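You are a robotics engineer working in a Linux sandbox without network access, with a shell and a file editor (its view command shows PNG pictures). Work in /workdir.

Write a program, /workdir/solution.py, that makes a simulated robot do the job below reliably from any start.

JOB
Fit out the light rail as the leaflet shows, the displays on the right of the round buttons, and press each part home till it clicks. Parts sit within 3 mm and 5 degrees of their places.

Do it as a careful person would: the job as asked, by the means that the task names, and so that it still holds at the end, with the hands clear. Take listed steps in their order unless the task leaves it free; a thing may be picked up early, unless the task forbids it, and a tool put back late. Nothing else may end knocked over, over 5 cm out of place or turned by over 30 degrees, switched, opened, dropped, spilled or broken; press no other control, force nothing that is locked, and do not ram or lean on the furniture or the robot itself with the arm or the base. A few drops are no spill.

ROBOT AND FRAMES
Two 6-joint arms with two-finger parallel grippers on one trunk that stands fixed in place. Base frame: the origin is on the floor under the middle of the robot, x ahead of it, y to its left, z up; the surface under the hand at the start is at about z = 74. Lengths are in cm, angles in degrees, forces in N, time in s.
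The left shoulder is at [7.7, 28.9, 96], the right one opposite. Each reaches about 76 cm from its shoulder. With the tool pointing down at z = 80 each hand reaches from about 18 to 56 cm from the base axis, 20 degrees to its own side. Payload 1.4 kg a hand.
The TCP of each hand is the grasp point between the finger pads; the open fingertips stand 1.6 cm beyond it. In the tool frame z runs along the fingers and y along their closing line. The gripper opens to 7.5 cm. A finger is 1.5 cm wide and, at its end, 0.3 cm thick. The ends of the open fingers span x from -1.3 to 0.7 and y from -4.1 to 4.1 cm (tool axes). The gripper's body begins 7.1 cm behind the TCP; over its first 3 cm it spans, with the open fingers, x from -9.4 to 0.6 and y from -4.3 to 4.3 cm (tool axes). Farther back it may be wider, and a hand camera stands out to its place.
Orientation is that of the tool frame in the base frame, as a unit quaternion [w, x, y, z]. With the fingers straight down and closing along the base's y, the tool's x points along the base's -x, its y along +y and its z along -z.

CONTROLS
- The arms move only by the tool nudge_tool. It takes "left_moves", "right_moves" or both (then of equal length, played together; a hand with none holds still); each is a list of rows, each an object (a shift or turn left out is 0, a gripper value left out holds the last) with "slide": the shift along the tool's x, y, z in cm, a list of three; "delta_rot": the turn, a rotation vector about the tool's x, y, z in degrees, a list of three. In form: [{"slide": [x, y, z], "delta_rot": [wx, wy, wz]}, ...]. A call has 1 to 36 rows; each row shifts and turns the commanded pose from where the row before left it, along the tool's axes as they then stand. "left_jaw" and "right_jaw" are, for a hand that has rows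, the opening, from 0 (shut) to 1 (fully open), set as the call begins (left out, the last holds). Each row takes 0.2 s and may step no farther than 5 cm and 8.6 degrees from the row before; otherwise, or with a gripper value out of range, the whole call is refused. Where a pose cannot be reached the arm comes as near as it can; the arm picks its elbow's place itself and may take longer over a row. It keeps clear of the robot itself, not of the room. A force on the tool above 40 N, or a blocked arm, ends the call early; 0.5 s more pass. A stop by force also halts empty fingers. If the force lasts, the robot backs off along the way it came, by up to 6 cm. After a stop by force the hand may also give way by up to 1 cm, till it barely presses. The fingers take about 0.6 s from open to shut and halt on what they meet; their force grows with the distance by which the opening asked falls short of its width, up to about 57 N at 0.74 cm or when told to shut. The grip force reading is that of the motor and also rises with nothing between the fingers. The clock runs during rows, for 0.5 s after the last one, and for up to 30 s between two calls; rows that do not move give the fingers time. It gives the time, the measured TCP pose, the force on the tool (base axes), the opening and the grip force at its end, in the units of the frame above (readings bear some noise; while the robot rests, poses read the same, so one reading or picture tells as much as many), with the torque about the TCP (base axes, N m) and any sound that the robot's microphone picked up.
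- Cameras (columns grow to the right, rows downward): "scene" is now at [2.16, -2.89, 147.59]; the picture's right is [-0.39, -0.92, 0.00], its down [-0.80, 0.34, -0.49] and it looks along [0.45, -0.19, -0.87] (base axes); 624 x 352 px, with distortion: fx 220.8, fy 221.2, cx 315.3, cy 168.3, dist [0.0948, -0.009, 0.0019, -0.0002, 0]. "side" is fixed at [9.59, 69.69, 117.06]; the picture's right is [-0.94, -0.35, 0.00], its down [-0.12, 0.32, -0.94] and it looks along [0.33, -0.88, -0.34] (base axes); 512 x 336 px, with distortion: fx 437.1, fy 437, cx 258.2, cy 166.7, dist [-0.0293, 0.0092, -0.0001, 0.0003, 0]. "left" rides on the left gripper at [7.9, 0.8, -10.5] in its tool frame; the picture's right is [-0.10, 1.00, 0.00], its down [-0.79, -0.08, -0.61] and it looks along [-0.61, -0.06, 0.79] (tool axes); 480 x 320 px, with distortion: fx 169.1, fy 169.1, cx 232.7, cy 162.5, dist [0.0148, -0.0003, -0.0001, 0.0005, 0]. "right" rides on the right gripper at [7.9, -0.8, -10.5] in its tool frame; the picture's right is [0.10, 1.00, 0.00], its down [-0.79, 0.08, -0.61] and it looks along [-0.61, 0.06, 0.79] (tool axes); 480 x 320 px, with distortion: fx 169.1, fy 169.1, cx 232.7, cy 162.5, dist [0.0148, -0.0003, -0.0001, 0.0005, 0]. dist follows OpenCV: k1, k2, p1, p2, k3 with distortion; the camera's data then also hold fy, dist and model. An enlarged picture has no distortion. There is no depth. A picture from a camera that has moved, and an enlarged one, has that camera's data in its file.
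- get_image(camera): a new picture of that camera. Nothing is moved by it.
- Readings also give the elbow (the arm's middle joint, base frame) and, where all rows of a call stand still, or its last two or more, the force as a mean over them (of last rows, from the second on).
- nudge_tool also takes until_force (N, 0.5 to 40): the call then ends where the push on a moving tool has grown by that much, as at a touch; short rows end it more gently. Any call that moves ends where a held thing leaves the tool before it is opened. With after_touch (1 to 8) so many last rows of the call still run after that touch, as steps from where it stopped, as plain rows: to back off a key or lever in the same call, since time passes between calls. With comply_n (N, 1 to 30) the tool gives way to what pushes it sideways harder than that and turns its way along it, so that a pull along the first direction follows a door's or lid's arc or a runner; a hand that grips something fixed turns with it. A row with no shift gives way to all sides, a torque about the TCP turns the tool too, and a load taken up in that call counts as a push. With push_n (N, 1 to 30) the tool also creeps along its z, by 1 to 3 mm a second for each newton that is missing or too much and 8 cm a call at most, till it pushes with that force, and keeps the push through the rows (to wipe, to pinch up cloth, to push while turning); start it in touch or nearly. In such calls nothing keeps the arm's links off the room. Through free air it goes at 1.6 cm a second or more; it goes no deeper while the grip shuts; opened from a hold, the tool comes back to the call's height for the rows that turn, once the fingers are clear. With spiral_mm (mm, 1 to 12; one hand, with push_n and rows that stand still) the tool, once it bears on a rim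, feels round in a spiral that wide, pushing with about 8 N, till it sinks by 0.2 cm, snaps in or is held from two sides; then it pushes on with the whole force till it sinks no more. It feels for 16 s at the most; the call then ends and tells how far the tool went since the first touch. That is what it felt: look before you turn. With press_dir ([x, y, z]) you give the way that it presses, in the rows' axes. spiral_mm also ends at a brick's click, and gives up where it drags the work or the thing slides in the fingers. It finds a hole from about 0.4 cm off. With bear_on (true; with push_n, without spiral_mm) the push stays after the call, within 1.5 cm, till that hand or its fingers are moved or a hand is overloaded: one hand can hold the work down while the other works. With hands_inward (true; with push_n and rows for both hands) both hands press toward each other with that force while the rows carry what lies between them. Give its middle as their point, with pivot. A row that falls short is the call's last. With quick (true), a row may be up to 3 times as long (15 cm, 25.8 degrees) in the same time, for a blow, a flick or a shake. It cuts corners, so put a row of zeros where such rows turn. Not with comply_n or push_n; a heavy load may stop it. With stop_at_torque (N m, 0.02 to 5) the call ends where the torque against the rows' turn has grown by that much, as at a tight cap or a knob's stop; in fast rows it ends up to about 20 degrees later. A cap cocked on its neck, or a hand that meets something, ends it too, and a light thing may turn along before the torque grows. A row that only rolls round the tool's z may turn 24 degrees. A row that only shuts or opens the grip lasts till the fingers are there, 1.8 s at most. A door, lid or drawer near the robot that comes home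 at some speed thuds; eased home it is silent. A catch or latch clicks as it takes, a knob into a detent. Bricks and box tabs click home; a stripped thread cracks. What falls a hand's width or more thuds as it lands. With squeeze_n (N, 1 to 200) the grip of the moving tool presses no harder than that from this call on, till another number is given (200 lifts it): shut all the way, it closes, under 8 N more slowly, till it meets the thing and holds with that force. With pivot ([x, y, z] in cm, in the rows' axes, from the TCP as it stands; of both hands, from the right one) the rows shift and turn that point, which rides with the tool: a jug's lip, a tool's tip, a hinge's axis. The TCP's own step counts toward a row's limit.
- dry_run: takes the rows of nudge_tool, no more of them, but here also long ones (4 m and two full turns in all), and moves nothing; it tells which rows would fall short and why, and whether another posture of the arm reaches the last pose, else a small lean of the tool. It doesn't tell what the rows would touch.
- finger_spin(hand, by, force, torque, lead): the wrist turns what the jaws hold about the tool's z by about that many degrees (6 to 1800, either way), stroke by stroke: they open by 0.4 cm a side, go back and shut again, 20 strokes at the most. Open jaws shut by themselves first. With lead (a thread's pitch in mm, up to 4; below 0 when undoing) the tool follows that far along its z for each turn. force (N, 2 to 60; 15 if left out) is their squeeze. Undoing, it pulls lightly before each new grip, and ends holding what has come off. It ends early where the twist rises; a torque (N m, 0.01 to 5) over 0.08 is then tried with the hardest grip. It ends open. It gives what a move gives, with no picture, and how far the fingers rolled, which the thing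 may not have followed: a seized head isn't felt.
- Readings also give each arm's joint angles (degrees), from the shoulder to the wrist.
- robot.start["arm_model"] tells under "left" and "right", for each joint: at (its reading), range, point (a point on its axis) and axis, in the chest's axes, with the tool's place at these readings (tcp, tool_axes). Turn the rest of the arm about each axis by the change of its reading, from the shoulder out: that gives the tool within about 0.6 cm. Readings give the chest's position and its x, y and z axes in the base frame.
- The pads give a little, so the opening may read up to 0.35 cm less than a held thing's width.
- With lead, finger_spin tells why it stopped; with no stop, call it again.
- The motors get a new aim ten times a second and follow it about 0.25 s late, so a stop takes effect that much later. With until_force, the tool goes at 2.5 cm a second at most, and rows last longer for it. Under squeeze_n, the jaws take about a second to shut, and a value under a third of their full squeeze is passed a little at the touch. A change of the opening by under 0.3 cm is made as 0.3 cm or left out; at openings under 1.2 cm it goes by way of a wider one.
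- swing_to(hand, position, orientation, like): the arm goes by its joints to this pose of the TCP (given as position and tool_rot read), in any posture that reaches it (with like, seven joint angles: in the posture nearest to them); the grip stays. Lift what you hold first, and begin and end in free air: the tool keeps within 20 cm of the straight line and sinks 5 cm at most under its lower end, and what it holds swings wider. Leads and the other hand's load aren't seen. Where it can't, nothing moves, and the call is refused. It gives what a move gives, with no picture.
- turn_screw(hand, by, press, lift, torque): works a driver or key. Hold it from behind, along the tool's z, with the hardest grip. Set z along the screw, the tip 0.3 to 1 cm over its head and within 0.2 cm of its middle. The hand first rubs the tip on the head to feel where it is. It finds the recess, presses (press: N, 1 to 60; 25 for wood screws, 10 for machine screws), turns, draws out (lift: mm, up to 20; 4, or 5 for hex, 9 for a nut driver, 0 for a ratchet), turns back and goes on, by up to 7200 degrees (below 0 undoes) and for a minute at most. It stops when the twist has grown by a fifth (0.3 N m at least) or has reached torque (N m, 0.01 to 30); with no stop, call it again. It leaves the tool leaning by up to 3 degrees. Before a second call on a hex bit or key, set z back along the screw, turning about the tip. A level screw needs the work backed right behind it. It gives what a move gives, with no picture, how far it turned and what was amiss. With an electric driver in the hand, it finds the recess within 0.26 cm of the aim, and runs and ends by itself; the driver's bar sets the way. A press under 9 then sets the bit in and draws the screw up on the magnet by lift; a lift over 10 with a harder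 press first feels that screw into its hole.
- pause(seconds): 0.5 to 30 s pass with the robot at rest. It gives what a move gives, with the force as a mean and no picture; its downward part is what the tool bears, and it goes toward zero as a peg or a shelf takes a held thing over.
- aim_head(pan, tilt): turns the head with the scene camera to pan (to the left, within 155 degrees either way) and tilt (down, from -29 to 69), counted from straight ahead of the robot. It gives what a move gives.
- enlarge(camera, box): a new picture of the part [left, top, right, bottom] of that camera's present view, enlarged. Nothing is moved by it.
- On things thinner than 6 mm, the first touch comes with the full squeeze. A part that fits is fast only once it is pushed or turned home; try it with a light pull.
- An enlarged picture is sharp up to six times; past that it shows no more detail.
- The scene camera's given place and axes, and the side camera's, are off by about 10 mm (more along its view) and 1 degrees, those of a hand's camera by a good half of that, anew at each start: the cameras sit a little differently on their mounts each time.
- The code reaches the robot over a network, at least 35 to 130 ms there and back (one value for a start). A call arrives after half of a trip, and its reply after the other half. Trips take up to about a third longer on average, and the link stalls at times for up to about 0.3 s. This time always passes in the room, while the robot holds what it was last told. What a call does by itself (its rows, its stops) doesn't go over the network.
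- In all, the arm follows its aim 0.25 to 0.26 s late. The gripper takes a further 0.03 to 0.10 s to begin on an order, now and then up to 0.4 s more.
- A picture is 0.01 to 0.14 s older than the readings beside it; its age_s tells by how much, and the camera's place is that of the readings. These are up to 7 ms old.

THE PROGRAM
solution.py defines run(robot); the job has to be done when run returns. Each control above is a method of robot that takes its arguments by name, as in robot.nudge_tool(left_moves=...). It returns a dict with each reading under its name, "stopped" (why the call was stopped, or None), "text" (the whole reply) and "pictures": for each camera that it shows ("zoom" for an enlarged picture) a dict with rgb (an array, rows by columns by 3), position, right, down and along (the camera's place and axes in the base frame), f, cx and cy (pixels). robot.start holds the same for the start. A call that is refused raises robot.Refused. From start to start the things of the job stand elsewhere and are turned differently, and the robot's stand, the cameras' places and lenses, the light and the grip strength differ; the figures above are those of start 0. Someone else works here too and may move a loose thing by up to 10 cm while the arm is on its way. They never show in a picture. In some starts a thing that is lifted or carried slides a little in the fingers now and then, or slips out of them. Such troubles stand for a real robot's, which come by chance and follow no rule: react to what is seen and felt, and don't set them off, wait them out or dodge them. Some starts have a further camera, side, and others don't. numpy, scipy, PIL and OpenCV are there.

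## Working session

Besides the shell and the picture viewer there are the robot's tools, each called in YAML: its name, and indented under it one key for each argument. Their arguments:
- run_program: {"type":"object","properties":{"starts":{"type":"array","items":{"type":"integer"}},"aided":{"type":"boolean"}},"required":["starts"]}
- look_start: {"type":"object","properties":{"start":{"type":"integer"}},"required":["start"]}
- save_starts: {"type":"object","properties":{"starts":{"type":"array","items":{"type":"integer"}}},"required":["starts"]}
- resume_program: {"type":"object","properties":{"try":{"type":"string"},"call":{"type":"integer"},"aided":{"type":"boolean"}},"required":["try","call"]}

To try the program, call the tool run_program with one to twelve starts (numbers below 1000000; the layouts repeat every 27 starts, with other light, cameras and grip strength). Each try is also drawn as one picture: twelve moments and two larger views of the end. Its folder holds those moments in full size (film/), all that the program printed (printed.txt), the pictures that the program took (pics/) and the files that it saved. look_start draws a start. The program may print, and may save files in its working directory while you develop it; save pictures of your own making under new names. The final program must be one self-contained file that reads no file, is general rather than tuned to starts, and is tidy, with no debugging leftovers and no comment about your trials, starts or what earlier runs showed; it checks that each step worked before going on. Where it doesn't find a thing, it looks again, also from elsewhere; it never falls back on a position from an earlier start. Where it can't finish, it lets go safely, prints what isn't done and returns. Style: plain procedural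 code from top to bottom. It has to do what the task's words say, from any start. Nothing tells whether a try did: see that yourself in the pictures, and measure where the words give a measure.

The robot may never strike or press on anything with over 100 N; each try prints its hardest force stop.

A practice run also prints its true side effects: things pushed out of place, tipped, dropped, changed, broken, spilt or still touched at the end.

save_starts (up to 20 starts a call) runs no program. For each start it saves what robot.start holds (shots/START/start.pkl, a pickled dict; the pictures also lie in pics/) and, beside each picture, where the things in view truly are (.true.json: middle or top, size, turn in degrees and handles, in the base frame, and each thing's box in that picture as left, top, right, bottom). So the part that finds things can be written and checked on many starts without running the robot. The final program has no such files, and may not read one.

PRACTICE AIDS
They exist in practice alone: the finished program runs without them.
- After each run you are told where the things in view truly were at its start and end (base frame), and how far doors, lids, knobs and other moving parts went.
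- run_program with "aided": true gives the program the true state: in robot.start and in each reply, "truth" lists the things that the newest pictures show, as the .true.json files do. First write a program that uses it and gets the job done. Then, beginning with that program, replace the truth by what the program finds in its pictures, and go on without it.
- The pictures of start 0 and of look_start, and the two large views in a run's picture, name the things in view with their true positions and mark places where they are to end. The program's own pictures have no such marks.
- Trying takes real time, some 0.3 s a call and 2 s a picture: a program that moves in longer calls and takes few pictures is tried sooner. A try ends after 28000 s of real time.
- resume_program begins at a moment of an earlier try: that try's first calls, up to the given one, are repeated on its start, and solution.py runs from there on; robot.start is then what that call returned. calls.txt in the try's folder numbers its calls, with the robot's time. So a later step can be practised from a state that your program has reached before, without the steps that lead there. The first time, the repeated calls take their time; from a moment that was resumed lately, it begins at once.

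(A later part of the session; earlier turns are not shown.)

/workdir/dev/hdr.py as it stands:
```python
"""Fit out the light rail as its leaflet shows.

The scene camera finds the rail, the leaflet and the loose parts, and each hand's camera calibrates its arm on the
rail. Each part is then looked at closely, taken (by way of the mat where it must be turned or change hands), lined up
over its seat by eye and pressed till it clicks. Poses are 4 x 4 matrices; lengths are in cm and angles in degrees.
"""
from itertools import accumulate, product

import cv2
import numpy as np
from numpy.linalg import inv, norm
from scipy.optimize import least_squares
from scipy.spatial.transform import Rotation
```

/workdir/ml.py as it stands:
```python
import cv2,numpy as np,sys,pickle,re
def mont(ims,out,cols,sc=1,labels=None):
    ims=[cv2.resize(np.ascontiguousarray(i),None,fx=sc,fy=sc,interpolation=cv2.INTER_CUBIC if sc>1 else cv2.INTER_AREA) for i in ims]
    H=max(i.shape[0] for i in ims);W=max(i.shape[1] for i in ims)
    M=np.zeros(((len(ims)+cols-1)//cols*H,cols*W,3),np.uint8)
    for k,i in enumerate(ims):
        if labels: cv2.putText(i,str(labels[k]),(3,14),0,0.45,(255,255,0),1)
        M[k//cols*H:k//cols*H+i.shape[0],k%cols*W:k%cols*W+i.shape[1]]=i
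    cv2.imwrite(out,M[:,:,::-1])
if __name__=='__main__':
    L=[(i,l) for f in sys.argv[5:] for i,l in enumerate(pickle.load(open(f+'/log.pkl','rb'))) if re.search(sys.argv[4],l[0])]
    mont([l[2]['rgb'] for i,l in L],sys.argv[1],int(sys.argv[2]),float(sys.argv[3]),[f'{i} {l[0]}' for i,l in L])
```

```bash
cd /workdir && ./og.sh 026_start148 595 665 170; cat src/p8_move.py
```

```text
[595] seen [ 0.01 0.02 -0.16 -0.08 -0.11 0. ] 0.88 0.97
[595] beacon left 3.48 True [-45, 45] [29. 8.31] [49.06 8.48]
[597] check [ 0.01 0. 0.23 -0.01 0. 0.15] 0.94
[600] at [-0.04 0.1 -0.15 -0.18 0.1 0.17] [0.4, 0.5, 0.1]
[601] shut 2.96
[604] held [ 0.02 -0.03 -0.16 -0.05 -0.43 -0.07] 0.70 21
[604] slid 0.15 [ 0.02 -0.02 -0.15 -0.04 -0.43 -0.06] 0.69 20
[608] held [ 0. -0. 0.02 -0.01 0.06 -0. ] 0.86 26
[608] rail [ 0.07 0.01 -0.15 0.33 -0.29 0.23] 0.86 214
[608] off [ 1.95 -0.02 5.83 -0.85 -0.17 -0.58]
[611] held [-0.01 -0. 0. -0. 0.02 -0. ] 0.90 25
[611] rail [-0.02 0.11 -0.07 0.34 -0.23 0.1 ] 0.82 211
[611] off [ 0.29 -0.17 2.11 0.16 -0.06 0.33]
[614] held [-0. -0. 0.01 -0. 0.04 -0. ] 0.90 24
[614] rail [-0.05 0.09 0.03 0.32 -0.12 0.07] 0.86 225
[614] off [ 0.04 0.12 1.24 0.15 -0.15 0.2 ]
[617] held [-0. -0. 0.01 -0. 0.03 -0. ] 0.88 25
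[617] rail [-0.07 0.08 0.07 0.32 -0.1 0.07] 0.87 227
[617] off [-0.04 0.03 1.13 -0.01 -0.15 0.08]
[618] pushed [-0.27 0.04 0.1 0.64 3.72 0.67] [-1.1, 11.4, 12.2] 1076.7
[620] held [ 0. -0. 0.01 -0. 0.02 -0. ] 0.82 22
[620] rail [-0.26 0.19 -0.22 0.33 0.03 -0.23] 0.84 231
[620] off [-0.1 -0.04 0.35 0.65 3.53 1.15]
[623] held [-0. -0. 0.01 -0. 0.03 -0. ] 0.90 24
[623] rail [-0.22 0.11 -0.13 0.16 0.38 -0.22] 0.85 230
[623] off [-0.11 -0.04 0.39 0.56 2.62 0.97]
[624] REACH row 1 (row 1: the arm can't take that pose from this posture; short by 0.0 cm and 3.0 degrees)
[624] SOUND thud
[630] rail [ 0.08 0.14 -0.01 -0.58 -0.05 0.22] 0.80 287
[630] regrip left 0.00 (array([-21.47, 53. , 66.06, 60.94, 0. , 97.18]), np.float64(20.817284631853965)) [-0.1 0. 2.4 0. -0. 0. ]
[635] shut 0.00 [([55.4, -43.3, 75.6], 90)]
[636] gpressed 14 [ 0.37 -0.05 1.59 0.62 0.56 0.29] [ -0.12 -0.48 -14.7 ] [([55.4, -43.3, 75.6], 90)]
[637] gpressed 22 [0.4 0.01 1.76 0.4 0.67 0.3 ] [ -3.69 4.14 -21.9 ] [([55.4, -43.3, 75.6], 90)]
[638] gpressed 30 [ 0.36 0.28 2.19 -0.14 0.83 0.24] [ -4.02 2.05 -29.7 ] [([55.4, -43.3, 75.6], 90)]
[641] SOUND pop
[647] at [ 0.07 -0.23 -0.1 0.52 0.03 0.14] [-3.4, 0.2, -0.7]
[648] shut 0.00
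[648] LOST
[658] GONE zone controller 0.08
[658] STRAY zone controller [49.31 7.5 77.5 ]
[658] SURVEY [('beacon', [58.0, -43.0, 76.0, -96.0, 47.0, 96.0]), ('zone controller', [49.0, 7.0, 76.0, 0.0, 0.0, 0.0])]
[662] rail [ 0.03 0. 0.01 -0.74 0.04 0.03] 0.80 201
[662] pluck [49.31 7.5 77.5 ] [np.float64(6.11312478195088), np.float64(0.2079648909900868), np.float64(28.44313048151824)] [ 49.2 7.67 78.27 -5.24 -9.07 -59.84]
# ---------------------------------------------------------------- moving the arms
# The dict cell holds all that is known: the last reading, each arm's calibration and the things' poses.

ROW_CM, ROW_DEGREES, MOST_ROWS = 3.5, 7.5, 36
STILL = np.eye(4)


def note(cell, reply):
    """Keep the readings of a reply, and what it tells of parts that click in or pop out."""
    heard = str(reply.get("heard"))
    cell["clicked"] |= "snap" in heard or "click" in heard
    cell["upset"] |= "pop" in heard
    for hand in SIDES:
        read = frame(reply[hand + "_position"])
        read[:3, :3] = Rotation.from_quat(np.roll(reply[hand + "_tool_rot"], -1)).as_matrix()
        cell[hand].update(read=read, jaws=reply[hand + "_gripper_width"])
        for seat in cell["seats"]:
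            seat["shaken"] |= "pop" in heard and norm((seat["pose"] - read)[:2, 3]) < 8


def as_true(cell, hand, read):
    return bent_pose(cell[hand]["errors"], *posture(hand, read))


def as_read(cell, hand, true):
    read = true
    for _ in range(4):
        read = read @ inv(as_true(cell, hand, read)) @ true
    return read


def tool_pose(cell, hand):
    return as_true(cell, hand, cell[hand]["read"])


def nearest_hand(point):
    return "left" if point[1] > 0 else "right"


def reach_margin(cell, hand, tools):
    """Degrees that the joints have to spare at these true tool poses."""
    errors = cell[hand]["errors"]
    return solve_joints(hand, inv(stand_error(errors)) @ tools, errors[6:12])[1]


def open_seats(cell):
    return [seat for seat in cell["seats"] if not seat["filled"]]


def fixed_things(cell, but=None):
    fitted = [(seat["shape"], seat["pose"]) for seat in cell["seats"] if seat["filled"] and seat is not but]
    return [(RAIL, cell["rail"])] + fitted


def loose_things(cell, but=None):
    return cell["obstacles"] + [(part["shape"], part["pose"]) for part in cell["loose"] if part is not but]


def all_things(cell, but=None):
    return fixed_things(cell, but) + loose_things(cell, but)


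def nudge(cell, hand, steps, **options):
    """Run steps, given as motions in the tool frame. Returns whether they ran without a stop."""
    rows = [{"slide": six[:3].tolist(), "delta_rot": six[3:].tolist()} for six in map(twist, steps)]
    for first in range(0, len(rows), MOST_ROWS):
        reply = cell["robot"].nudge_tool(**{hand + "_moves": rows[first:first + MOST_ROWS]}, **options)
        note(cell, reply)
        if reply["stopped"]:
            return False
    return True


def straight(motion, stride):
    """Steps of at most stride that make up a motion along a straight line."""
    six = twist(motion)
    count = int(max(norm(six[:3]) / stride, norm(six[3:]) / ROW_DEGREES)) + 1
    return [inv(untwist(six * k / count)) @ untwist(six * (k + 1) / count) for k in range(count)]


def move(cell, hand, goal, stride=1.5, tolerance=1.0):
    """Go straight to a true pose, making up for what the arm falls short. Returns whether it got there."""
    read = as_read(cell, hand, goal)
    for _ in range(3):
        if not nudge(cell, hand, straight(inv(cell[hand]["read"]) @ read, stride) + [STILL]):
            return False
        miss = norm((cell[hand]["read"] - read)[:3, 3])
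        if miss < tolerance:
            break
    return miss < max(tolerance, 0.6)


def set_jaws(cell, hand, width):
    nudge(cell, hand, [STILL] * 2, **{hand + "_jaw": float(np.clip(width / OPENING, 0, 1))})
    cell[hand]["loaded"] = width == 0 and cell[hand]["jaws"] > 0.8


def travel(cell, hand, goal, load=None):
    """Go by the joints to a true pose, in an arc just high enough to clear everything."""
    first, last = (solve_joints(hand, pose)[0] for pose in (cell[hand]["read"], as_read(cell, hand, goal)))
    spheres = hand_spheres(cell[hand]["jaws"])
    spheres = spheres if load is None else np.vstack([spheres, part_spheres(*load)])
    phase = np.linspace(0, np.pi, 12 + int(np.abs(last - first).max() / 3))
    level = first + np.outer((1 - np.cos(phase)) / 2, last.clip(JOINT_LOW, JOINT_HIGH) - first)
    errors = [inv(pose) @ as_true(cell, hand, pose) for pose in (link_frames(hand, joints)[-1] for joints in level)]
    for lift in range(0, 42, 3):
        path = [link_frames(hand, joints)[-1] for joints in level - np.outer(np.sin(phase), [0, lift, 0, 0, 0, 0])]
        gaps = clearance(np.matmul(path, errors), spheres, all_things(cell))
        wanted = np.minimum(np.interp(phase, [0, np.pi], gaps[[0, -1]]) - 0.2 + 2 * np.sin(phase), 2)
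        if np.all(gaps >= wanted):
            break
    corners = [cell[hand]["read"]]
    for pose, following in zip(path[1:], path[2:]):
        if len(straight(inv(corners[-1]) @ following, ROW_CM)) > 1:
            corners.append(pose)
    legs = [inv(start) @ end for start, end in zip(corners, corners[1:] + path[-1:])]
    ran = nudge(cell, hand, [step for leg in legs for step in straight(leg, ROW_CM)] + [STILL])
    return ran and norm((tool_pose(cell, hand) - goal)[:3, 3]) < 2


def parking_pose(hand):
    return frame((12, 52 * SIDES[hand], 100), (0, 0, 75 * SIDES[hand])) @ DOWN


def park(cell, hand):
    """Take a hand out of the other's way and out of the scene camera's view."""
    goal = parking_pose(hand)
    if norm((cell[hand]["read"] - goal)[:3, 3]) < 3:
        return
    if cell["rail"] is not None:
        travel(cell, hand, as_true(cell, hand, goal))
    else:
        orientation = np.roll(Rotation.from_matrix(goal[:3, :3]).as_quat(), 1)
        note(cell, cell["robot"].swing_to(hand=hand, position=goal[:3, 3].tolist(), orientation=orientation.tolist()))


def make_way(cell, hand):
    for other in SIDES:
        if other != hand:
            park(cell, other)
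```

```bash
cd /workdir && cat tb.py; python tb.py 026_start148 beacon 600 650; python tb.py 026_start148 controller 600 650
```

```text
# tb.py run name a b : truth of a named thing whenever it changes
from ld import *
L=pickle.load(open('runs/'+sys.argv[1]+'/log.pkl','rb'))[1]; last=None
for i in range(int(sys.argv[3]),min(int(sys.argv[4]),len(L))+1):
    n,k,x=L[i-1]
    if isinstance(x,str) or not things(x): continue
    c=[(t['centre'],t['tilt']) for t in things(x) if sys.argv[2] in t['name']]
    if c!=last and (c or len(sys.argv)>5): print(i,n[:5],c,[x.get(h+'_position') for h in SIDES if h+'_moves' in k]); last=c
600 nudge [([28.9, 8.6, 75.6], 90)] [[29.1, 8.77, 76.37]]
602 nudge [([28.7, 8.6, 76.8], 90)] [[28.9, 8.73, 77.61]]
603 nudge [([29.8, 10.3, 80.2], 90)] [[30.22, 10.63, 81.0]]
605 nudge [([47.5, 8.5, 87.1], 7)] [[48.04, 9.27, 88.41]]
606 nudge [([48.5, 8.7, 86.1], 1)] [[49.03, 9.48, 87.38]]
609 nudge [([48.2, 7.2, 82.5], 0)] [[48.63, 7.8, 83.77]]
610 get_i [([48.2, 7.2, 82.4], 0)] []
612 nudge [([47.9, 7.0, 81.6], 0)] [[48.38, 7.58, 82.98]]
615 nudge [([48.0, 6.9, 81.6], 0)] [[48.41, 7.48, 82.92]]
618 nudge [([48.1, 7.0, 80.8], 4)] [[48.44, 7.45, 81.82]]
621 nudge [([48.0, 7.0, 80.8], 4)] [[48.46, 7.41, 82.0]]
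624 nudge [([65.0, -26.9, 79.6], 95)] [[48.49, 7.55, 82.16]]
625 nudge [([55.4, -43.3, 75.6], 90)] [[48.87, 9.45, 85.52]]
600 nudge [([48.0, 5.8, 77.2], 0)] [[29.1, 8.77, 76.37]]
641 nudge [([48.1, 5.7, 81.5], 1)] [[48.1, 6.91, 84.59]]
642 nudge [([48.0, 6.6, 84.7], 50)] [[48.89, 9.81, 86.56]]
643 nudge [([47.9, 6.6, 84.7], 50)] [[48.86, 9.79, 86.47]]
644 nudge [([47.9, 4.9, 82.1], 50)] [[48.82, 8.01, 83.9]]
645 nudge [([47.3, 4.4, 80.2], 50)] [[48.28, 7.44, 82.0]]
646 nudge [([47.3, 4.4, 79.8], 50)] [[48.29, 7.44, 81.7]]
647 nudge [([47.8, 4.3, 80.2], 50)] [[48.69, 7.42, 82.04]]
648 nudge [([47.6, 5.1, 78.7], 33)] [[48.73, 7.36, 82.14]]
649 nudge [([47.5, 5.1, 78.7], 31)] [[48.69, 7.35, 82.21]]
650 nudge [([47.6, 5.1, 78.7], 32)] [[49.09, 9.39, 86.49]]
```

```bash
cd /workdir && cat ld.py; cat > x3.py <<'E'
from ld import *
L=pickle.load(open('runs/'+sys.argv[1]+'/log.pkl','rb'))[1]
for i in range(int(sys.argv[2]),int(sys.argv[3])+1):
    n,k,x=L[i-1]
    if isinstance(x,str): print(i,n,x); continue
    if n!='nudge_tool': continue
    h='left' if 'left_moves' in k else 'right'
    print(i,{a:(len(b) if 'moves' in a else b) for a,b in k.items()})
    print('    ',x['t'],x[h+'_position'],x[h+'_wrist_force'],x[h+'_wrist_torque'],x[h+'_gripper_width'],x[h+'_grip_force'],x[h+'_joint angles'],x.get('heard'),x['stopped'])
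E
python x3.py 026_start148 615 626; grep -n '' runs/026_start148/calls.txt | sed -n 618,628p | cut -c1-200; ls runs/026_start148/pics | wc -l; cat pv.py
```

```text
import pickle,glob,sys,time,json
for f in ['dev/hdr.py']+sorted(glob.glob('src/p*.py')): exec(compile(open(f).read(),f,'exec'))
from ml import mont
np.set_printoptions(precision=3,suppress=True,linewidth=170)
def rpose(r,h):
    T=frame(r[h+'_position']); T[:3,:3]=Rotation.from_quat(np.roll(r[h+'_tool_rot'],-1)).as_matrix(); return T
def draw(v,things,gain=1.3,blockers=(),reach=.15):
    im=np.clip(v['rgb']*gain,0,255).astype(np.uint8).copy()
    cs,_=cv2.findContours(v['hidden'],cv2.RETR_LIST,cv2.CHAIN_APPROX_SIMPLE); cv2.drawContours(im,cs,-1,(255,128,0),1)
    m=match_edges(v,things,blockers,reach)
    if len(m):
        e=edge_misses(v,m,np.eye(4)); u=project(v,m[:,:3])[0]
        for p,ee,s,n in zip(u,e,m[:,7],m[:,9]): cv2.circle(im,tuple(np.round(p).astype(int)),1,(255,0,255) if s<.3 else (0,255,255) if abs(ee)<2.5*n else (255,0,0),-1)
    return im
def trace(*a): print(*[f"{x:.2f}" if isinstance(x,(float,np.floating)) else x for x in a])
class Replay:
    class Refused(Exception): pass
    def __init__(s,d):
        s.start,s.L=pickle.load(open(d+'/log.pkl','rb')); s.i=0
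    def __getattr__(s,n):
        def f(**k):
            e=s.L[s.i]; assert e[0]==n,(s.i,e[0],n); s.i+=1; return e[2]
        return f
def things(x):
    t=x.get('truth'); return t['things'] if isinstance(t,dict) else t
def u8(v,g=1.2): return np.clip(v['rgb']*g,0,255).astype(np.uint8).copy()
ALL=MODULES+[BEACON,TERMINATOR,TERMINATOR,CONTROLLER,COVER,COVER,COVER]
def tname(sh): return 'light module' if 'module' in sh['name'] else sh['name']
def compare(cell,T):
    out=[];P=[]
    for p in cell['loose']:
        sh=p['shape'];c=moved(p['pose'],(sh['low']+sh['high']-[0,0,PLUG])/2)
        t=min([t for t in T if t['name']==tname(sh)],key=lambda t:norm(c-t['centre']))
        dy=wrapped(heading(p['pose'][:3,2 if sh['round'] else 0])-t['yaw']); dy=wrapped(2*dy)/2 if sh is COVER else dy
        P.append((sh,c-t['centre'],dy,np.degrees(np.arccos(p['pose'][2,2].clip(-1,1)))-t['tilt'],p.get('match')))
    m=np.median([p[1] for p in P],0)
    for sh,e,dy,dt,ma in P:
        if norm(e-m)>1.5 or abs(dy)>10 or abs(dt)>10: out.append(f"{sh['name']} {(e-m).round(1)} yaw {dy:.0f} tilt {dt:.0f} q {ma['quality']:.2f} s {ma['share']:.2f}")
    return len(P),m.round(1),out
BY={s['name']:s for s in ALL}
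def snaps(d):
    L=pickle.load(open(d+'/log.pkl','rb'))[1]; S=pickle.load(open(d+'/snap.pkl','rb'))
    # rigid motion true base -> my world, from the first snapshot's loose parts
    T=things(next(e[2] for e in L if e[0]=='get_image')); A=[];B=[]
    for n,p in S[0]['loose']:
        sh=BY[n]; c=centre_of(sh,p); t=min([t for t in T if t['name']==tname(sh)],key=lambda t:norm(c-t['centre']))
        if not sh['round'] and norm(c-t['centre'])<4: A.append(t['centre'][:2]); B.append(c[:2])
    A=np.array(A)@[1,1j];B=np.array(B)@[1,1j]; a=np.angle(((B-B.mean())*np.conj(A-A.mean())).sum()); t=B.mean()-A.mean()*np.exp(1j*a)
    W=frame((t.real,t.imag,0),(0,0,np.degrees(a)))
    for s in S:
        x=L[s['i']-1][2]; s['picture']=list(x['pictures'].values())[0]; s['truth']=things(x) or []; s['W']=W; s['wide']='dist' in s['picture']
        s['shape']=BY[s['name']]; s['fixed']=[(RAIL,s['rail'])]+[(BY[n],p) for n,p in s['fitted']]
        s['others']=s['fixed']+[(DECK,np.eye(4)),(LEAFLET,s['leaflet'])]+[(BY[n],p) for n,p in s['loose']]; s['d']=d.split('/')[-1]
    return S,L
def centre_of(sh,p): return moved(p,(sh['low']+sh['high']-[0,0,PLUG])/2)
def sview(s):
    v=make_view(s['picture'],s['pose'],s['gains']); hide_hand(v,s['tool'],s['jaw']); return v
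def true_of(s,c):
    T=[t for t in s['truth'] if t['name']==tname(s['shape'])]
    return min(T,key=lambda t:norm(moved(s['W'],t['centre'])-c)) if T else None
def dirs(a): return sorted(sum([glob.glob('runs/'+x) for x in a],[]))
def crop(im,v,c,h=110):
    u=np.round(project(v,c)[0]).astype(int); im=cv2.copyMakeBorder(im,h,h,h,h,0); u=np.clip(u,0,[479,319]); return im[u[1]:u[1]+2*h,u[0]:u[0]+2*h].copy()
def true_rail(L):
    T=next(things(e[2]) for e in L[::-1] if isinstance(e[2],dict) and things(e[2]) and any(t['name']=='zone controller' for t in things(e[2])))
    c=[t for t in T if t['name']=='zone controller'][0]['centre']; return frame((round(c[0]),round(c[1]+4.65-.42)+.42,76.4),(0,0,-90))
def true_view(s,R):
    """view in the TRUE base frame, from the rail"""
    v=sview(s); hp=s['tool']@frame((0,0,1))
    f=fit_edges([v],s['fixed'],hp,np.array([1,1,1,2,2,2.]),(.6,.3,.15,.1,.1),[({'low':np.array([-3,-3,-2.]),'high':np.array([3,3,2.])},hp)])
    M=R@inv(s['rail'])@inv(f['motion']); return dict(v,pose=M@v['pose']),M,f
def true_pose(t,sh):
    return frame(t['centre'],(0,0,t['yaw']))@frame(-(sh['low']+sh['high']-[0,0,PLUG])/2)
615 {'left_moves': 2}
     1074.2 [48.41, 7.48, 82.92] [-3.4, 0.5, 0.1] [0.01, -0.01, 0.0] 2.96 56.9 [9.3, 60.4, 0.0, 69.5, 56.1, 41.6, 83.2] None None
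618 {'left_moves': 8, 'push_n': 14, 'press_dir': [-0.7075039512018991, -0.0037067840495261877, 0.7066996666093108]}
     1076.7 [48.44, 7.45, 81.82] [-1.1, 11.4, 12.2] [0.19, 0.01, -0.01] 2.96 57.2 [8.8, 63.2, 0.0, 69.2, 54.8, 37.8, 83.0] None None
621 {'left_moves': 4, 'push_n': 3, 'press_dir': [-0.7525518421333824, -0.015848154894805008, 0.6583422824702071]}
     1078.4 [48.46, 7.41, 82.0] [1.2, 9.1, 7.3] [0.08, 0.01, -0.02] 2.96 56.8 [8.9, 62.8, 0.0, 69.2, 54.9, 38.4, 83.0] None None
624 {'left_moves': 2, 'left_jaw': 0.888}
     1080.6 [48.49, 7.55, 82.16] [1.2, 0.8, 0.5] [-0.02, 0.0, 0.03] 6.67 0.0 [8.7, 62.7, 0.0, 69.1, 55.3, 38.1, 82.9] thud None
625 {'left_moves': 5}
     1082.2 [48.87, 9.45, 85.52] [-0.5, -0.4, -0.4] [-0.02, 0.02, 0.02] 6.67 0.0 [6.3, 60.4, 0.0, 65.9, 64.2, 38.2, 79.4] None None
626 {'left_moves': 2}
     1083.2 [49.14, 9.67, 86.67] [-0.2, 0.4, -0.9] [0.03, -0.03, -0.01] 6.67 0.1 [6.0, 59.2, 0.0, 65.2, 65.5, 38.4, 79.2] None None
618:618 1076.7 s nudge_tool
619:619 1076.8 s get_image
620:620 1076.9 s enlarge
621:621 1078.4 s nudge_tool
622:622 1078.5 s get_image
623:623 1078.6 s enlarge
624:624 1080.6 s nudge_tool
625:625 1082.2 s nudge_tool
626:626 1083.2 s nudge_tool
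627:627 1084.4 s nudge_tool
628:628 1087.0 s nudge_tool
1044
# usage: pv.py rundir cols scale idx...   (idx = 1-based call numbers or ranges a-b; only pictures are shown)
import pickle,sys,cv2,numpy as np
from ml import mont
ims=[];L=None
cols,sc=int(sys.argv[1]),float(sys.argv[2])
for a in sys.argv[3:]:
    if '_' in a: L=pickle.load(open('runs/'+a+'/log.pkl','rb'))[1]; continue
    lo,hi=(map(int,a.split('-')) if '-' in a else (int(a),int(a)))
    for i in range(lo,hi+1):
        n,k,x=L[i-1]
        if n in('get_image','enlarge'):
            im=list(x['pictures'].values())[0]['rgb'].copy(); im=cv2.resize(im,(480,320)); cv2.putText(im,str(i),(5,25),0,.9,(255,255,0),2); ims.append(im)
mont(ims,'v/a.png',cols,sc)
```

```bash
cd /workdir && python pv.py 3 1 026_start148 616 617 620 622 623 630
```

```text
(no output)
```

View /workdir/v/a.png

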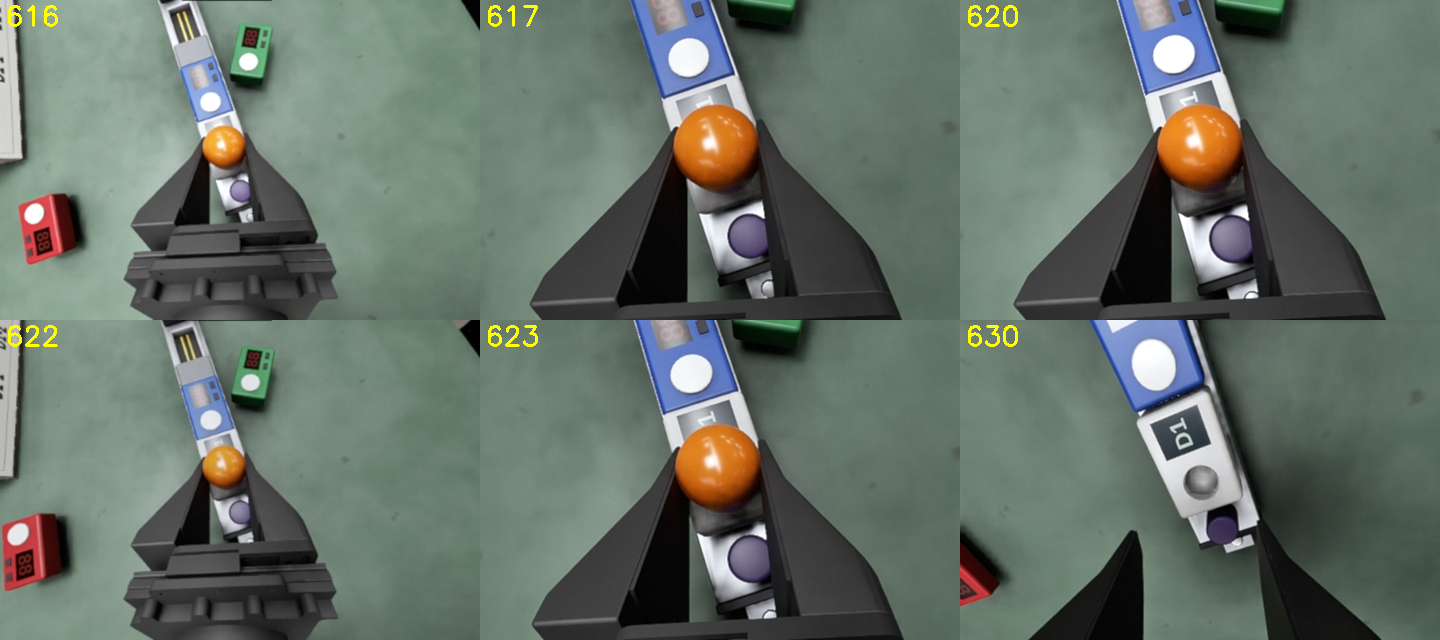

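```bash
cd /workdir && cat > x4.py <<'E'
import sys,glob,re,pickle
for d in sorted(sum([glob.glob('runs/'+x) for x in sys.argv[1:]],[])):
    try: lines=open(d+'/out.txt').read().split('\n')
    except Exception: continue
    L=None; cur=None
    for l in lines:
        l=re.sub(' +',' ',l)
        m=re.match(r'\[(\d+)\] (beacon|.*module|.*cover|terminator|zone controller) (left|right) (\S+) (True|False) (\[.*?\])',l)
        if m: cur=m.groups(); continue
        if cur and cur[1]=='beacon' and ' pushed ' in l:
            if L is None: L=pickle.load(open(d+'/log.pkl','rb'))[1]
            i=int(l[1:l.index(']')]); h=cur[2]
            j=next(j for j in range(i,len(L)) if h+'_jaw' in L[j-1][1])
            p=max(k for k in range(i,j) if L[k-1][0]=='nudge_tool')
            hs=[str(L[k-1][2].get('heard')) for k in range(i,j+2) if L[k-1][2].get('heard')]
            print(d[5:],i,h,cur[5],l[l.index('pushed')+7:l.index(']',10)+1],L[i-1][2][h+'_wrist_force'],'rel',L[p-1][2][h+'_wrist_force'],j-i,hs)
E
python x4.py '016_*' '017_*' '025_*' '026_*'
```

```text
016_start54 674 right [-45, 45] [ 0.26 0.03 -0.34 -1.23 -3.06 0.66] [-8.8, 0.4, 13.0] rel [-5.7, 2.7, 6.6] 6 []
016_start55 635 left [-45, 45] [-0.14 0.1 -0.19 0.63 2.79 0.69] [-6.1, 10.4, 12.9] rel [-2.6, 6.8, 6.6] 6 []
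016_start56 617 left [-45, 45] [-0.19 0.04 -0.24 0.89 3.2 0.82] [-2.3, 9.1, 12.2] rel [0.8, 5.7, 7.1] 6 []
016_start57 548 left [-45, 45] [-0.35 0.21 -0.44 0.3 3.64 -0.13] [-1.2, 8.3, 12.4] rel [0.5, 5.5, 7.1] 6 []
016_start58 575 left [-45, 45] [-0.36 0.14 -0.08 1.34 3.81 1.43] [1.0, 9.6, 11.6] rel [1.3, 6.3, 6.5] 6 []
016_start59 652 left [-45, 45] [-0.18 -0.07 0.12 0.95 3.56 1.04] [0.3, 10.6, 12.7] rel [1.3, 7.7, 6.6] 6 []
016_start60 595 left [-45, 45] [-0.22 0.01 0.09 0.9 3.32 0.68] [-0.7, 10.4, 11.2] rel [3.0, 7.7, 7.8] 6 []
016_start62 517 left [-35, 55] [-0.08 -0.04 -0.38 1.07 4.03 0.79] [-6.0, 10.4, 13.2] rel [-2.1, 7.7, 6.0] 6 []
016_start62 582 left [-35, 55] [-0.08 -0.06 -0.25 1.02 3.31 1.06] [-4.5, 9.4, 13.4] rel [-0.2, 6.6, 6.5] 2 ['snap']
016_start63 559 left [-45, 45] [-0.16 0.05 -0.21 1.55 3.8 0.11] [-4.1, 10.8, 13.2] rel [1.4, 7.8, 5.8] 6 []
016_start64 540 left [-45, 45] [-0.15 0.06 -0.12 0.44 3.08 0.65] [-3.1, 10.1, 12.9] rel [-0.7, 8.0, 7.8] 6 []
016_start66 569 left [-45, 45] [-0.24 0.1 0.07 0.65 3.71 1.07] [-4.5, 12.5, 12.6] rel [-1.1, 7.8, 6.7] 6 []
016_start70 586 right [-40, 50] [ 0.18 0.02 -0.68 -1.49 -3.49 0.44] [-9.4, -2.0, 10.6] rel [-4.9, 5.2, 6.2] 6 []
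025_start135 587 right [-45, 45] [-0.15 -0.07 -0.17 1.23 2.76 0.48] [-9.3, 1.0, 12.8] rel [-6.3, 5.3, 7.2] 6 []
025_start136 519 left [-40, 50] [-0.28 -0. 0.02 -0.85 3.15 0.16] [-4.4, -1.3, 14.8] rel [-2.2, -0.9, 3.3] 26 []
025_start136 539 left [-40, 50] [-0.34 -0.02 -0.25 -0.49 3.07 0.38] [-9.2, -2.0, 18.3] rel [-2.2, -0.9, 3.3] 6 []
025_start137 625 left [-45, 45] [-0.28 0.05 -0.06 0.72 3.72 1.11] [-3.3, 10.1, 12.7] rel [2.7, 8.9, 6.2] 6 []
025_start139 576 left [-45, 45] [-0.3 -0.18 -0.05 0.68 3.51 0.9 ] [-1.5, 9.1, 12.0] rel [3.6, 5.4, 5.1] 6 []
025_start140 569 left [-45, 45] [-0.22 0.15 0.07 1.46 3.84 0.42] [-4.4, 12.9, 12.5] rel [0.3, 6.8, 6.9] 6 []
025_start141 622 right [-40, 50] [ 0.18 -0.15 -0.11 -1.15 -4.66 -0.1 ] [-8.5, 1.5, 11.3] rel [-8.0, 2.4, 7.2] 6 []
025_start143 565 left [-35, 55] [-0.19 0.05 -0.07 1.38 4.75 1.11] [-4.6, 9.8, 10.6] rel [-1.1, 8.5, 6.1] 6 []
025_start143 649 left [-35, 55] [-0.22 -0.01 -0.37 0.93 3.57 1.01] [-4.8, 6.9, 12.1] rel [0.6, 5.6, 6.9] 2 ['snap']
025_start144 558 left [-45, 45] [-0.01 0. -0.2 0.8 2.9 0.53] [-2.0, 8.5, 13.3] rel [-2.1, 5.1, 7.1] 6 []
025_start145 667 left [-45, 45] [-0.18 0.05 0.23 0.91 3.61 0.91] [-3.9, 13.0, 13.1] rel [0.5, 8.4, 7.0] 6 []
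025_start146 878 left [-45, 45] [-0.24 0.08 0.08 1.14 3.17 0.83] [-3.1, 11.5, 11.4] rel [-0.2, 8.9, 6.4] 6 []
025_start147 610 left [-45, 45] [-0.13 0.2 0.22 0.66 3.45 0.98] [-2.5, 11.0, 13.2] rel [-2.1, 10.7, 8.9] 6 []
025_start148 573 left [-45, 45] [-0.34 0.06 0.15 1.04 3.88 0.6 ] [-1.2, 10.7, 13.0] rel [-0.1, 6.7, 6.3] 6 []
026_start136 678 left [-40, 50] [-0.21 0.08 -0.34 0.48 3.38 0.67] [-5.5, 12.3, 14.2] rel [-2.4, 7.2, 6.7] 6 []
026_start138 419 left [-45, 45] [-0.3 0.24 -0.36 0.4 3.48 0.2 ] [1.3, 8.2, 12.1] rel [0.0, 5.0, 6.3] 6 []
026_start140 586 left [-45, 45] [-0.38 0.01 -0.01 1.35 4.04 0.73] [-3.9, 8.7, 11.6] rel [2.6, 6.7, 6.5] 6 []
026_start141 635 left [-45, 45] [-0.27 0.09 -0.14 1.34 3.6 0.28] [-3.5, 10.5, 13.1] rel [2.8, 7.5, 6.5] 6 []
026_start142 737 left [-45, 45] [-0.21 0.01 -0.06 1.42 3.93 0.08] [-5.5, 10.5, 12.0] rel [-0.7, 8.1, 7.4] 6 []
026_start145 624 left [-45, 45] [-0.07 0.11 0.08 1.22 3.33 0.96] [-4.5, 11.6, 12.2] rel [1.0, 9.1, 5.7] 6 []
026_start146 609 left [-45, 45] [-0.26 -0.01 -0.23 1.45 2.91 0.8 ] [-4.5, 10.8, 14.4] rel [-0.9, 7.1, 6.6] 6 []Traceback (most recent call last):
  File "/workdir/x4.py", line 13, in <module>
    j=next(j for j in range(i,len(L)) if h+'_jaw' in L[j-1][1])
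StopIteration
```

```bash
cd /workdir && cat dev/res.py; cat mkcell.py; cat dev/wrap.py; ls dev; ls runs | tail -5
```

```text
def restore(robot, path):
    import pickle
    named = {s["name"]: s for s in MODULES + [BEACON, TERMINATOR, CONTROLLER, COVER, RAIL, LEAFLET, LEAFLET_STAND, DECK]}
    class U(pickle.Unpickler):
        def persistent_load(s, k): return robot if k == "robot" else named[k]
    cell, a = U(open(path, "rb")).load()
    robot.start = pickle.load(open(path.replace("cell_", "start_").rsplit("_", 1)[0] + ".pkl", "rb"))
    note(cell, robot.pause(seconds=0.5))
    return cell, a


# mkcell.py run func nth_call_after : replay a dev log till `func` is entered at/after a call index; pickle the cell
import pickle,sys,numpy as np
d='runs/'+sys.argv[1]; src=open(d+'/solution.py').read(); src=src[:src.index('import pickle as _pk')]
g={}; exec(compile(src,'s','exec'),g)
class Stop(Exception): pass
class R:
    class Refused(Exception): pass
    def __init__(s,d): s.start,s.L=pickle.load(open(d+'/log.pkl','rb')); s.i=0
    def __getattr__(s,n):
        def f(**k):
            e=s.L[s.i]; assert e[0]==n,(s.i,e[0],n); s.i+=1; return e[2]
        return f
r=R(d); g.update(trace=lambda *a:None,last=lambda:next(e[2] for e in r.L[:r.i][::-1] if e[0]=='nudge_tool'),extra=lambda c:0,tilts=lambda p:0)
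f0=g[sys.argv[2]]
class P(pickle.Pickler):
    def persistent_id(s,o):
        if o is r: return 'robot'
        if isinstance(o,dict) and 'low' in o and 'name' in o: return o['name']
def hook(cell,*a):
    if r.i>=int(sys.argv[3]):
        P(open(f'dev/cell_{sys.argv[1]}_{r.i}.pkl','wb')).dump((cell,a)); print('saved at',r.i); raise Stop
    return f0(cell,*a)
g[sys.argv[2]]=hook
try: g['run'](r)
except Stop: pass


import pickle as _pk, sys as _sys, time as _time, traceback as _tb, zlib as _zl
np.set_printoptions(precision=2, suppress=True, linewidth=200)
_LOG = []
_OUT = []


def trace(*a):
    _OUT.append(f"[{len(_LOG)}] " + " ".join(f"{x:.2f}" if isinstance(x, (float, np.floating)) else str(x) for x in a))


def last():
    return next(e[2] for e in _LOG[::-1] if e[0] == "nudge_tool")


def tr(name="beacon"):
    t = last().get("truth"); t = t["things"] if isinstance(t, dict) else t
    return [(x["centre"], x["tilt"]) for x in t or [] if name in x["name"]]


def extra(cell):
    return " / ".join(l.split(":", 1)[1][:90] for l in last()["text"].splitlines() if "first touch" in l or l.startswith("t:"))


def tilts(p):
    return [round(np.degrees(np.arcsin(np.clip((p[k] @ p["grasp"])[2, 0], -1, 1)))) for k in ("source", "target")]


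class _Rec:
    def __init__(s, r):
        s._r = r; s.start = r.start; s.Refused = r.Refused

    def __getattr__(s, n):
        def f(**k):
            try:
                x = getattr(s._r, n)(**k)
            except s._r.Refused as e:
                _LOG.append((n, k, str(e))); trace("REFUSED", n, e); raise
            _LOG.append((n, k, x))
            if x.get("stopped"): trace("STOP", x["stopped"][8:130].replace("; the commanded pose is now the measured one", ""))
            if "out of reach" in x["text"]: trace("REACH", x["text"].split("can:")[1].split("\n")[0][:110])
            for key in x:
                if "sound" in key or "heard" in key: trace("SOUND", x[key])
            return x
        return f


_run = run


def run(robot):
    t0 = _time.process_time()
    try:
        _run(_Rec(robot))
    except Exception:
        _OUT.append(_tb.format_exc()); print(_tb.format_exc()[-600:])
    trace("cpu", _time.process_time() - t0)
    open("out.txt", "w").write("\n".join(_OUT) + "\n")
    _pk.dump((robot.start, _LOG), open("log.pkl", "wb"))
    _pk.dump(_SNAP, open("snap.pkl", "wb"))


_SNAP = []
_look = look


def look(cell, hand, *a, **k):
    v = _look(cell, hand, *a, **k); f = _sys._getframe(1); lo = {}
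    g = f
    while g is not None and g.f_code.co_name != "run":
        lo = {**g.f_locals, **lo}; g = g.f_back
    part = lo.get("part") or (lo.get("plan") or {}).get("part")
    if part:
        _SNAP.append(dict(i=len(_LOG), hand=hand, pose=v["pose"], tool=tool_pose(cell, hand), jaw=cell[hand]["jaws"], gains=cell[hand]["gains"],
                      rail=cell["rail"], leaflet=cell["obstacles"][1][1], fitted=[(s["name"], p) for s, p in fixed_things(cell)[1:]],
                      loose=[(q["shape"]["name"], q["pose"]) for q in cell["loose"] if q is not part], by=f.f_code.co_name, by2=f.f_back.f_code.co_name,
                      name=part["shape"]["name"], part=part["pose"], **{n: lo.get("plan", {}).get(n) for n in ("held", "target", "seen", "source", "grasp")}))
    return v
arm1.pkl
arm23.pkl
arm4.pkl
arm7.pkl
base0.py
cell_018_start126_642.pkl
cell_018_start132_902.pkl
drop.py
e2.py
e3.py
hdr.py
res.py
scenecal.pkl
start_018_start126.pkl
start_018_start132.pkl
wrap.py
x1.py
x2.py
026_start148
026_start149
026_start150
026_start151
026_start152
```

```bash
cd /workdir && cat > solution.py <<'E'
def run(robot):
    S={"slide":[0,0,0],"delta_rot":[0,0,0]}
    def go(tag,n,**k):
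        x=robot.nudge_tool(left_moves=[S]*n,**k)
        t=x.get("truth"); t=t["things"] if isinstance(t,dict) else t
        print(tag,x["left_position"],x["left_wrist_force"],x["left_wrist_torque"],x["left_gripper_width"],x["left_joint angles"][5],[(a["centre"],a["tilt"]) for a in t if "beacon" in a["name"]],x.get("heard"))
    go("p14",8,push_n=14,press_dir=[-0.7075039512018991,-0.0037067840495261877,0.7066996666093108])
    go("p3",4,push_n=3,press_dir=[-0.7525518421333824,-0.015848154894805008,0.6583422824702071])
    go("still",2)
    go("still",2)
    go("p1",8,push_n=1,press_dir=[-0.7525518421333824,-0.015848154894805008,0.6583422824702071])
    go("comply",8,comply_n=1)
    go("sq",6,squeeze_n=3,left_jaw=0)
    go("open",2,left_jaw=0.888,squeeze_n=200)
E
```

```text
(no output)
```

resume_program:
  try: "026_start148"
  call: 617
  aided: true

```text
start 148: the program ran to its end; ended at 1087 s after 8 calls; force stops 0; side effects: none; picture: runs/027_start148/film.png
truly, at the start (base frame, cm): end terminator middle [51.8, 29.8, 75.0], turned -112.0 degrees; zone controller middle [53.9, -34.4, 75.6], turned -43.0 degrees; light module middle [49.6, -45.3, 75.3], turned 90.0 degrees; blank cover middle [40.9, -38.4, 75.1], turned 169.0 degrees; light module middle [70.0, 7.3, 75.3], turned 90.0 degrees; blank cover middle [33.9, -37.6, 75.1], turned -154.0 degrees; light module middle [37.0, -21.5, 75.3], turned 154.0 degrees; blank cover middle [54.3, -17.7, 75.1], turned -162.0 degrees; light module middle [42.1, -4.5, 75.3], turned -121.0 degrees; end terminator middle [59.3, 8.0, 75.0], turned -38.0 degrees; beacon middle [43.3, 18.7, 75.5], turned 34.0 degrees
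truly, at the end (base frame, cm): end terminator middle [48.0, -35.4, 77.1], turned -109.0 degrees; zone controller middle [48.0, 5.8, 77.2], turned -90.0 degrees; light module middle [48.0, -0.7, 76.9], turned -90.0 degrees; blank cover middle [48.0, -5.7, 76.7], turned -90.0 degrees; light module middle [70.0, 7.3, 75.3], turned 90.0 degrees; blank cover middle [48.0, -15.6, 76.7], turned -90.0 degrees; light module middle [48.0, -20.5, 76.9], turned -90.0 degrees; blank cover middle [48.0, -25.5, 76.7], turned -90.0 degrees; light module middle [41.7, -4.4, 75.3], turned -120.0 degrees; end terminator middle [48.0, 10.4, 77.1], turned 110.0 degrees; beacon middle [48.0, 7.0, 80.4], turned 81.0 degrees; leaflet middle [80.2, -24.3, 87.3], turned -97.0 degrees
p14 [48.44, 7.42, 81.84] [-1.4, 11.0, 12.0] [0.2, 0.01, -0.02] 2.96 38.2 [([48.1, 7.0, 80.8], 4)] None
p3 [48.48, 7.4, 82.0] [1.6, 8.5, 7.2] [0.08, -0.02, -0.01] 2.96 38.6 [([48.1, 6.9, 80.8], 3)] None
still [48.48, 7.4, 82.0] [1.4, 8.1, 7.0] [0.1, -0.02, 0.0] 2.96 38.6 [([48.1, 6.9, 80.8], 3)] None
still [48.48, 7.4, 82.0] [0.9, 9.2, 7.5] [0.13, 0.0, 0.0] 2.96 38.7 [([48.1, 6.9, 80.8], 3)] None
p1 [48.48, 7.41, 82.11] [2.9, 4.5, 3.9] [0.06, -0.02, -0.02] 2.96 39.7 [([48.0, 6.9, 80.8], 2)] None
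comply [48.48, 7.4, 82.11] [2.3, 5.8, 3.2] [0.07, 0.03, -0.01] 2.96 39.8 [([48.0, 6.9, 80.8], 2)] None
sq [48.48, 7.39, 82.12] [1.1, 2.9, 4.2] [0.04, -0.02, -0.02] 3.04 40.1 [([48.0, 6.9, 80.8], 1)] None
open [48.36, 7.15, 81.99] [-1.8, 0.3, 0.1] [0.0, -0.01, 0.03] 6.63 40.5 [([48.0, 7.0, 80.4], 0)] None
```

```bash
cd /workdir && cat > solution.py <<'E'
def run(robot):
    S={"slide":[0,0,0],"delta_rot":[0,0,0]}
    def go(tag,n,**k):
        x=robot.nudge_tool(left_moves=[S]*n if isinstance(n,int) else n,**k)
        t=x.get("truth"); t=t["things"] if isinstance(t,dict) else t
        print(tag,x["left_position"],x["left_wrist_force"],x["left_wrist_torque"],x["left_gripper_width"],x["left_joint angles"][5],[(a["centre"],a["tilt"]) for a in t if "beacon" in a["name"]],x.get("heard"))
    go("p14",8,push_n=14,press_dir=[-0.7075039512018991,-0.0037067840495261877,0.7066996666093108])
    go("p3",4,push_n=3,press_dir=[-0.7525518421333824,-0.015848154894805008,0.6583422824702071])
    go("still",2)
    go("open",2,left_jaw=0.888)
E
```

```text
(no output)
```

resume_program:
  try: "026_start148"
  call: 617
  aided: true

```text
start 148: the program ran to its end; ended at 1081 s after 4 calls; force stops 0; side effects: none; picture: runs/028_start148/film.png
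truly, at the start (base frame, cm): end terminator middle [51.8, 29.8, 75.0], turned -112.0 degrees; zone controller middle [53.9, -34.4, 75.6], turned -43.0 degrees; light module middle [49.6, -45.3, 75.3], turned 90.0 degrees; blank cover middle [40.9, -38.4, 75.1], turned 169.0 degrees; light module middle [70.0, 7.3, 75.3], turned 90.0 degrees; blank cover middle [33.9, -37.6, 75.1], turned -154.0 degrees; light module middle [37.0, -21.5, 75.3], turned 154.0 degrees; blank cover middle [54.3, -17.7, 75.1], turned -162.0 degrees; light module middle [42.1, -4.5, 75.3], turned -121.0 degrees; end terminator middle [59.3, 8.0, 75.0], turned -38.0 degrees; beacon middle [43.3, 18.7, 75.5], turned 34.0 degrees
truly, at the end (base frame, cm): end terminator middle [48.0, -35.4, 77.1], turned -109.0 degrees; zone controller middle [48.0, 5.8, 77.2], turned -90.0 degrees; light module middle [48.0, -0.7, 76.9], turned -90.0 degrees; blank cover middle [48.0, -5.7, 76.7], turned -90.0 degrees; light module middle [70.0, 7.3, 75.3], turned 90.0 degrees; blank cover middle [48.0, -15.6, 76.7], turned -90.0 degrees; light module middle [48.0, -20.5, 76.9], turned -90.0 degrees; blank cover middle [48.0, -25.5, 76.7], turned -90.0 degrees; light module middle [41.7, -4.4, 75.3], turned -120.0 degrees; end terminator middle [48.0, 10.4, 77.1], turned 110.0 degrees; beacon middle [48.0, 7.0, 80.4], turned 84.0 degrees; leaflet middle [80.2, -24.3, 87.3], turned -97.0 degrees
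p14 [48.44, 7.42, 81.82] [-1.9, 11.8, 11.9] [0.2, 0.02, -0.02] 2.96 38.1 [([48.1, 7.0, 80.8], 4)] None
p3 [48.49, 7.39, 82.0] [2.1, 7.7, 5.5] [0.1, 0.01, 0.01] 2.96 38.7 [([48.1, 6.9, 80.8], 3)] None
still [48.49, 7.39, 82.0] [1.1, 7.9, 6.7] [0.11, -0.03, 0.0] 2.96 38.8 [([48.1, 6.9, 80.8], 3)] None
open [48.53, 7.58, 82.17] [0.8, 1.1, 0.1] [0.01, -0.02, 0.0] 6.67 38.6 [([48.0, 7.0, 80.4], 0)] None
```

```bash
cd /workdir && grep -n -E 'green|seen' runs/026_start148/out.txt | sed 's/  */ /g' | grep -B1 green | grep -v '^--' | cut -d: -f2- | head -16; grep -c green runs/026_start148/out.txt; grep green runs/026_start148/out.txt | tail -8;  cat rp.py
```

```text
[422] seen [ 0.26 -0.47 -0.1 -0.1 -0.26 1.29] 0.80 0.86
[422] green module right 2.76 True [-15, -15] [42.86 -3.05] [ 49.53 -28.89]
[427] seen [-0.45 0.18 0.29 0.04 0.43 -0.03] 0.67 0.99
[427] green module left 3.77 False [-5, -5] [43.24 -2.74] [ 30. -10.]
[432] seen [ 0.43 -0.18 -0.25 -0.02 -0.38 0.05] 0.81 0.90
[432] green module right 2.81 True [-15, -15] [42.87 -3.03] [ 49.53 -28.89]
[437] seen [-0.41 0.16 0.21 0.07 0.12 -0.02] 0.71 0.96
[437] green module left 3.77 False [-5, -5] [43.21 -2.75] [ 30. -10.]
[442] seen [ 0.43 -0.17 -0.22 -0.13 -0.13 0.05] 0.80 0.97
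[442] green module right 2.77 True [-15, -15] [42.86 -3.04] [ 49.53 -28.89]
[447] seen [-0.4 0.17 0.25 0.16 0.23 -0.11] 0.72 0.98
[447] green module left 3.67 False [-5, -5] [43.2 -2.77] [ 30. -10.]
[452] seen [ 0.41 -0.17 -0.22 -0.09 -0.22 0.06] 0.80 0.90
[452] green module right 2.75 True [-15, -15] [42.86 -3.04] [ 49.53 -28.89]
[457] seen [-0.41 0.17 0.15 0.07 0.15 0.03] 0.72 0.97
[457] green module left 3.81 False [-5, -5] [43.21 -2.77] [ 30. -10.]
34
[1321] green module left 3.66 False [-5, -5] [43.19 -2.74] [ 30. -10.]
[1326] green module right 2.67 True [-15, -15] [42.83 -3.04] [ 49.53 -28.89]
[1331] green module left 3.84 False [-5, -5] [43.22 -2.77] [ 30. -10.]
[1336] green module right 2.83 True [-15, -15] [42.87 -3.04] [ 49.53 -28.89]
[1341] green module left 3.62 False [-5, -5] [43.19 -2.76] [ 30. -10.]
[1346] green module right 2.85 True [-10, -10] [42.9  -3.03] [ 49.53 -28.89]
[1351] green module right 3.88 True [-20, -20] [43.27 -2.79] [ 49.53 -28.89]
[1389] DONE green module
import re
def sub(p,a,b):
    p='/workdir/'+p; s=open(p).read(); assert s.count(a)==1,(p,a,s.count(a)); open(p,'w').write(s.replace(a,b))
def fn(p,name,new):
    """replace a whole top-level function"""
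    p='/workdir/'+p; s=open(p).read(); i=s.index('def '+name+'('); m=re.search(r'\n\n\n',s[i:]); j=i+m.end() if m else len(s)
    open(p,'w').write(s[:i]+(new.strip('\n')+'\n\n\n' if new.strip() else '')+s[j:])
```

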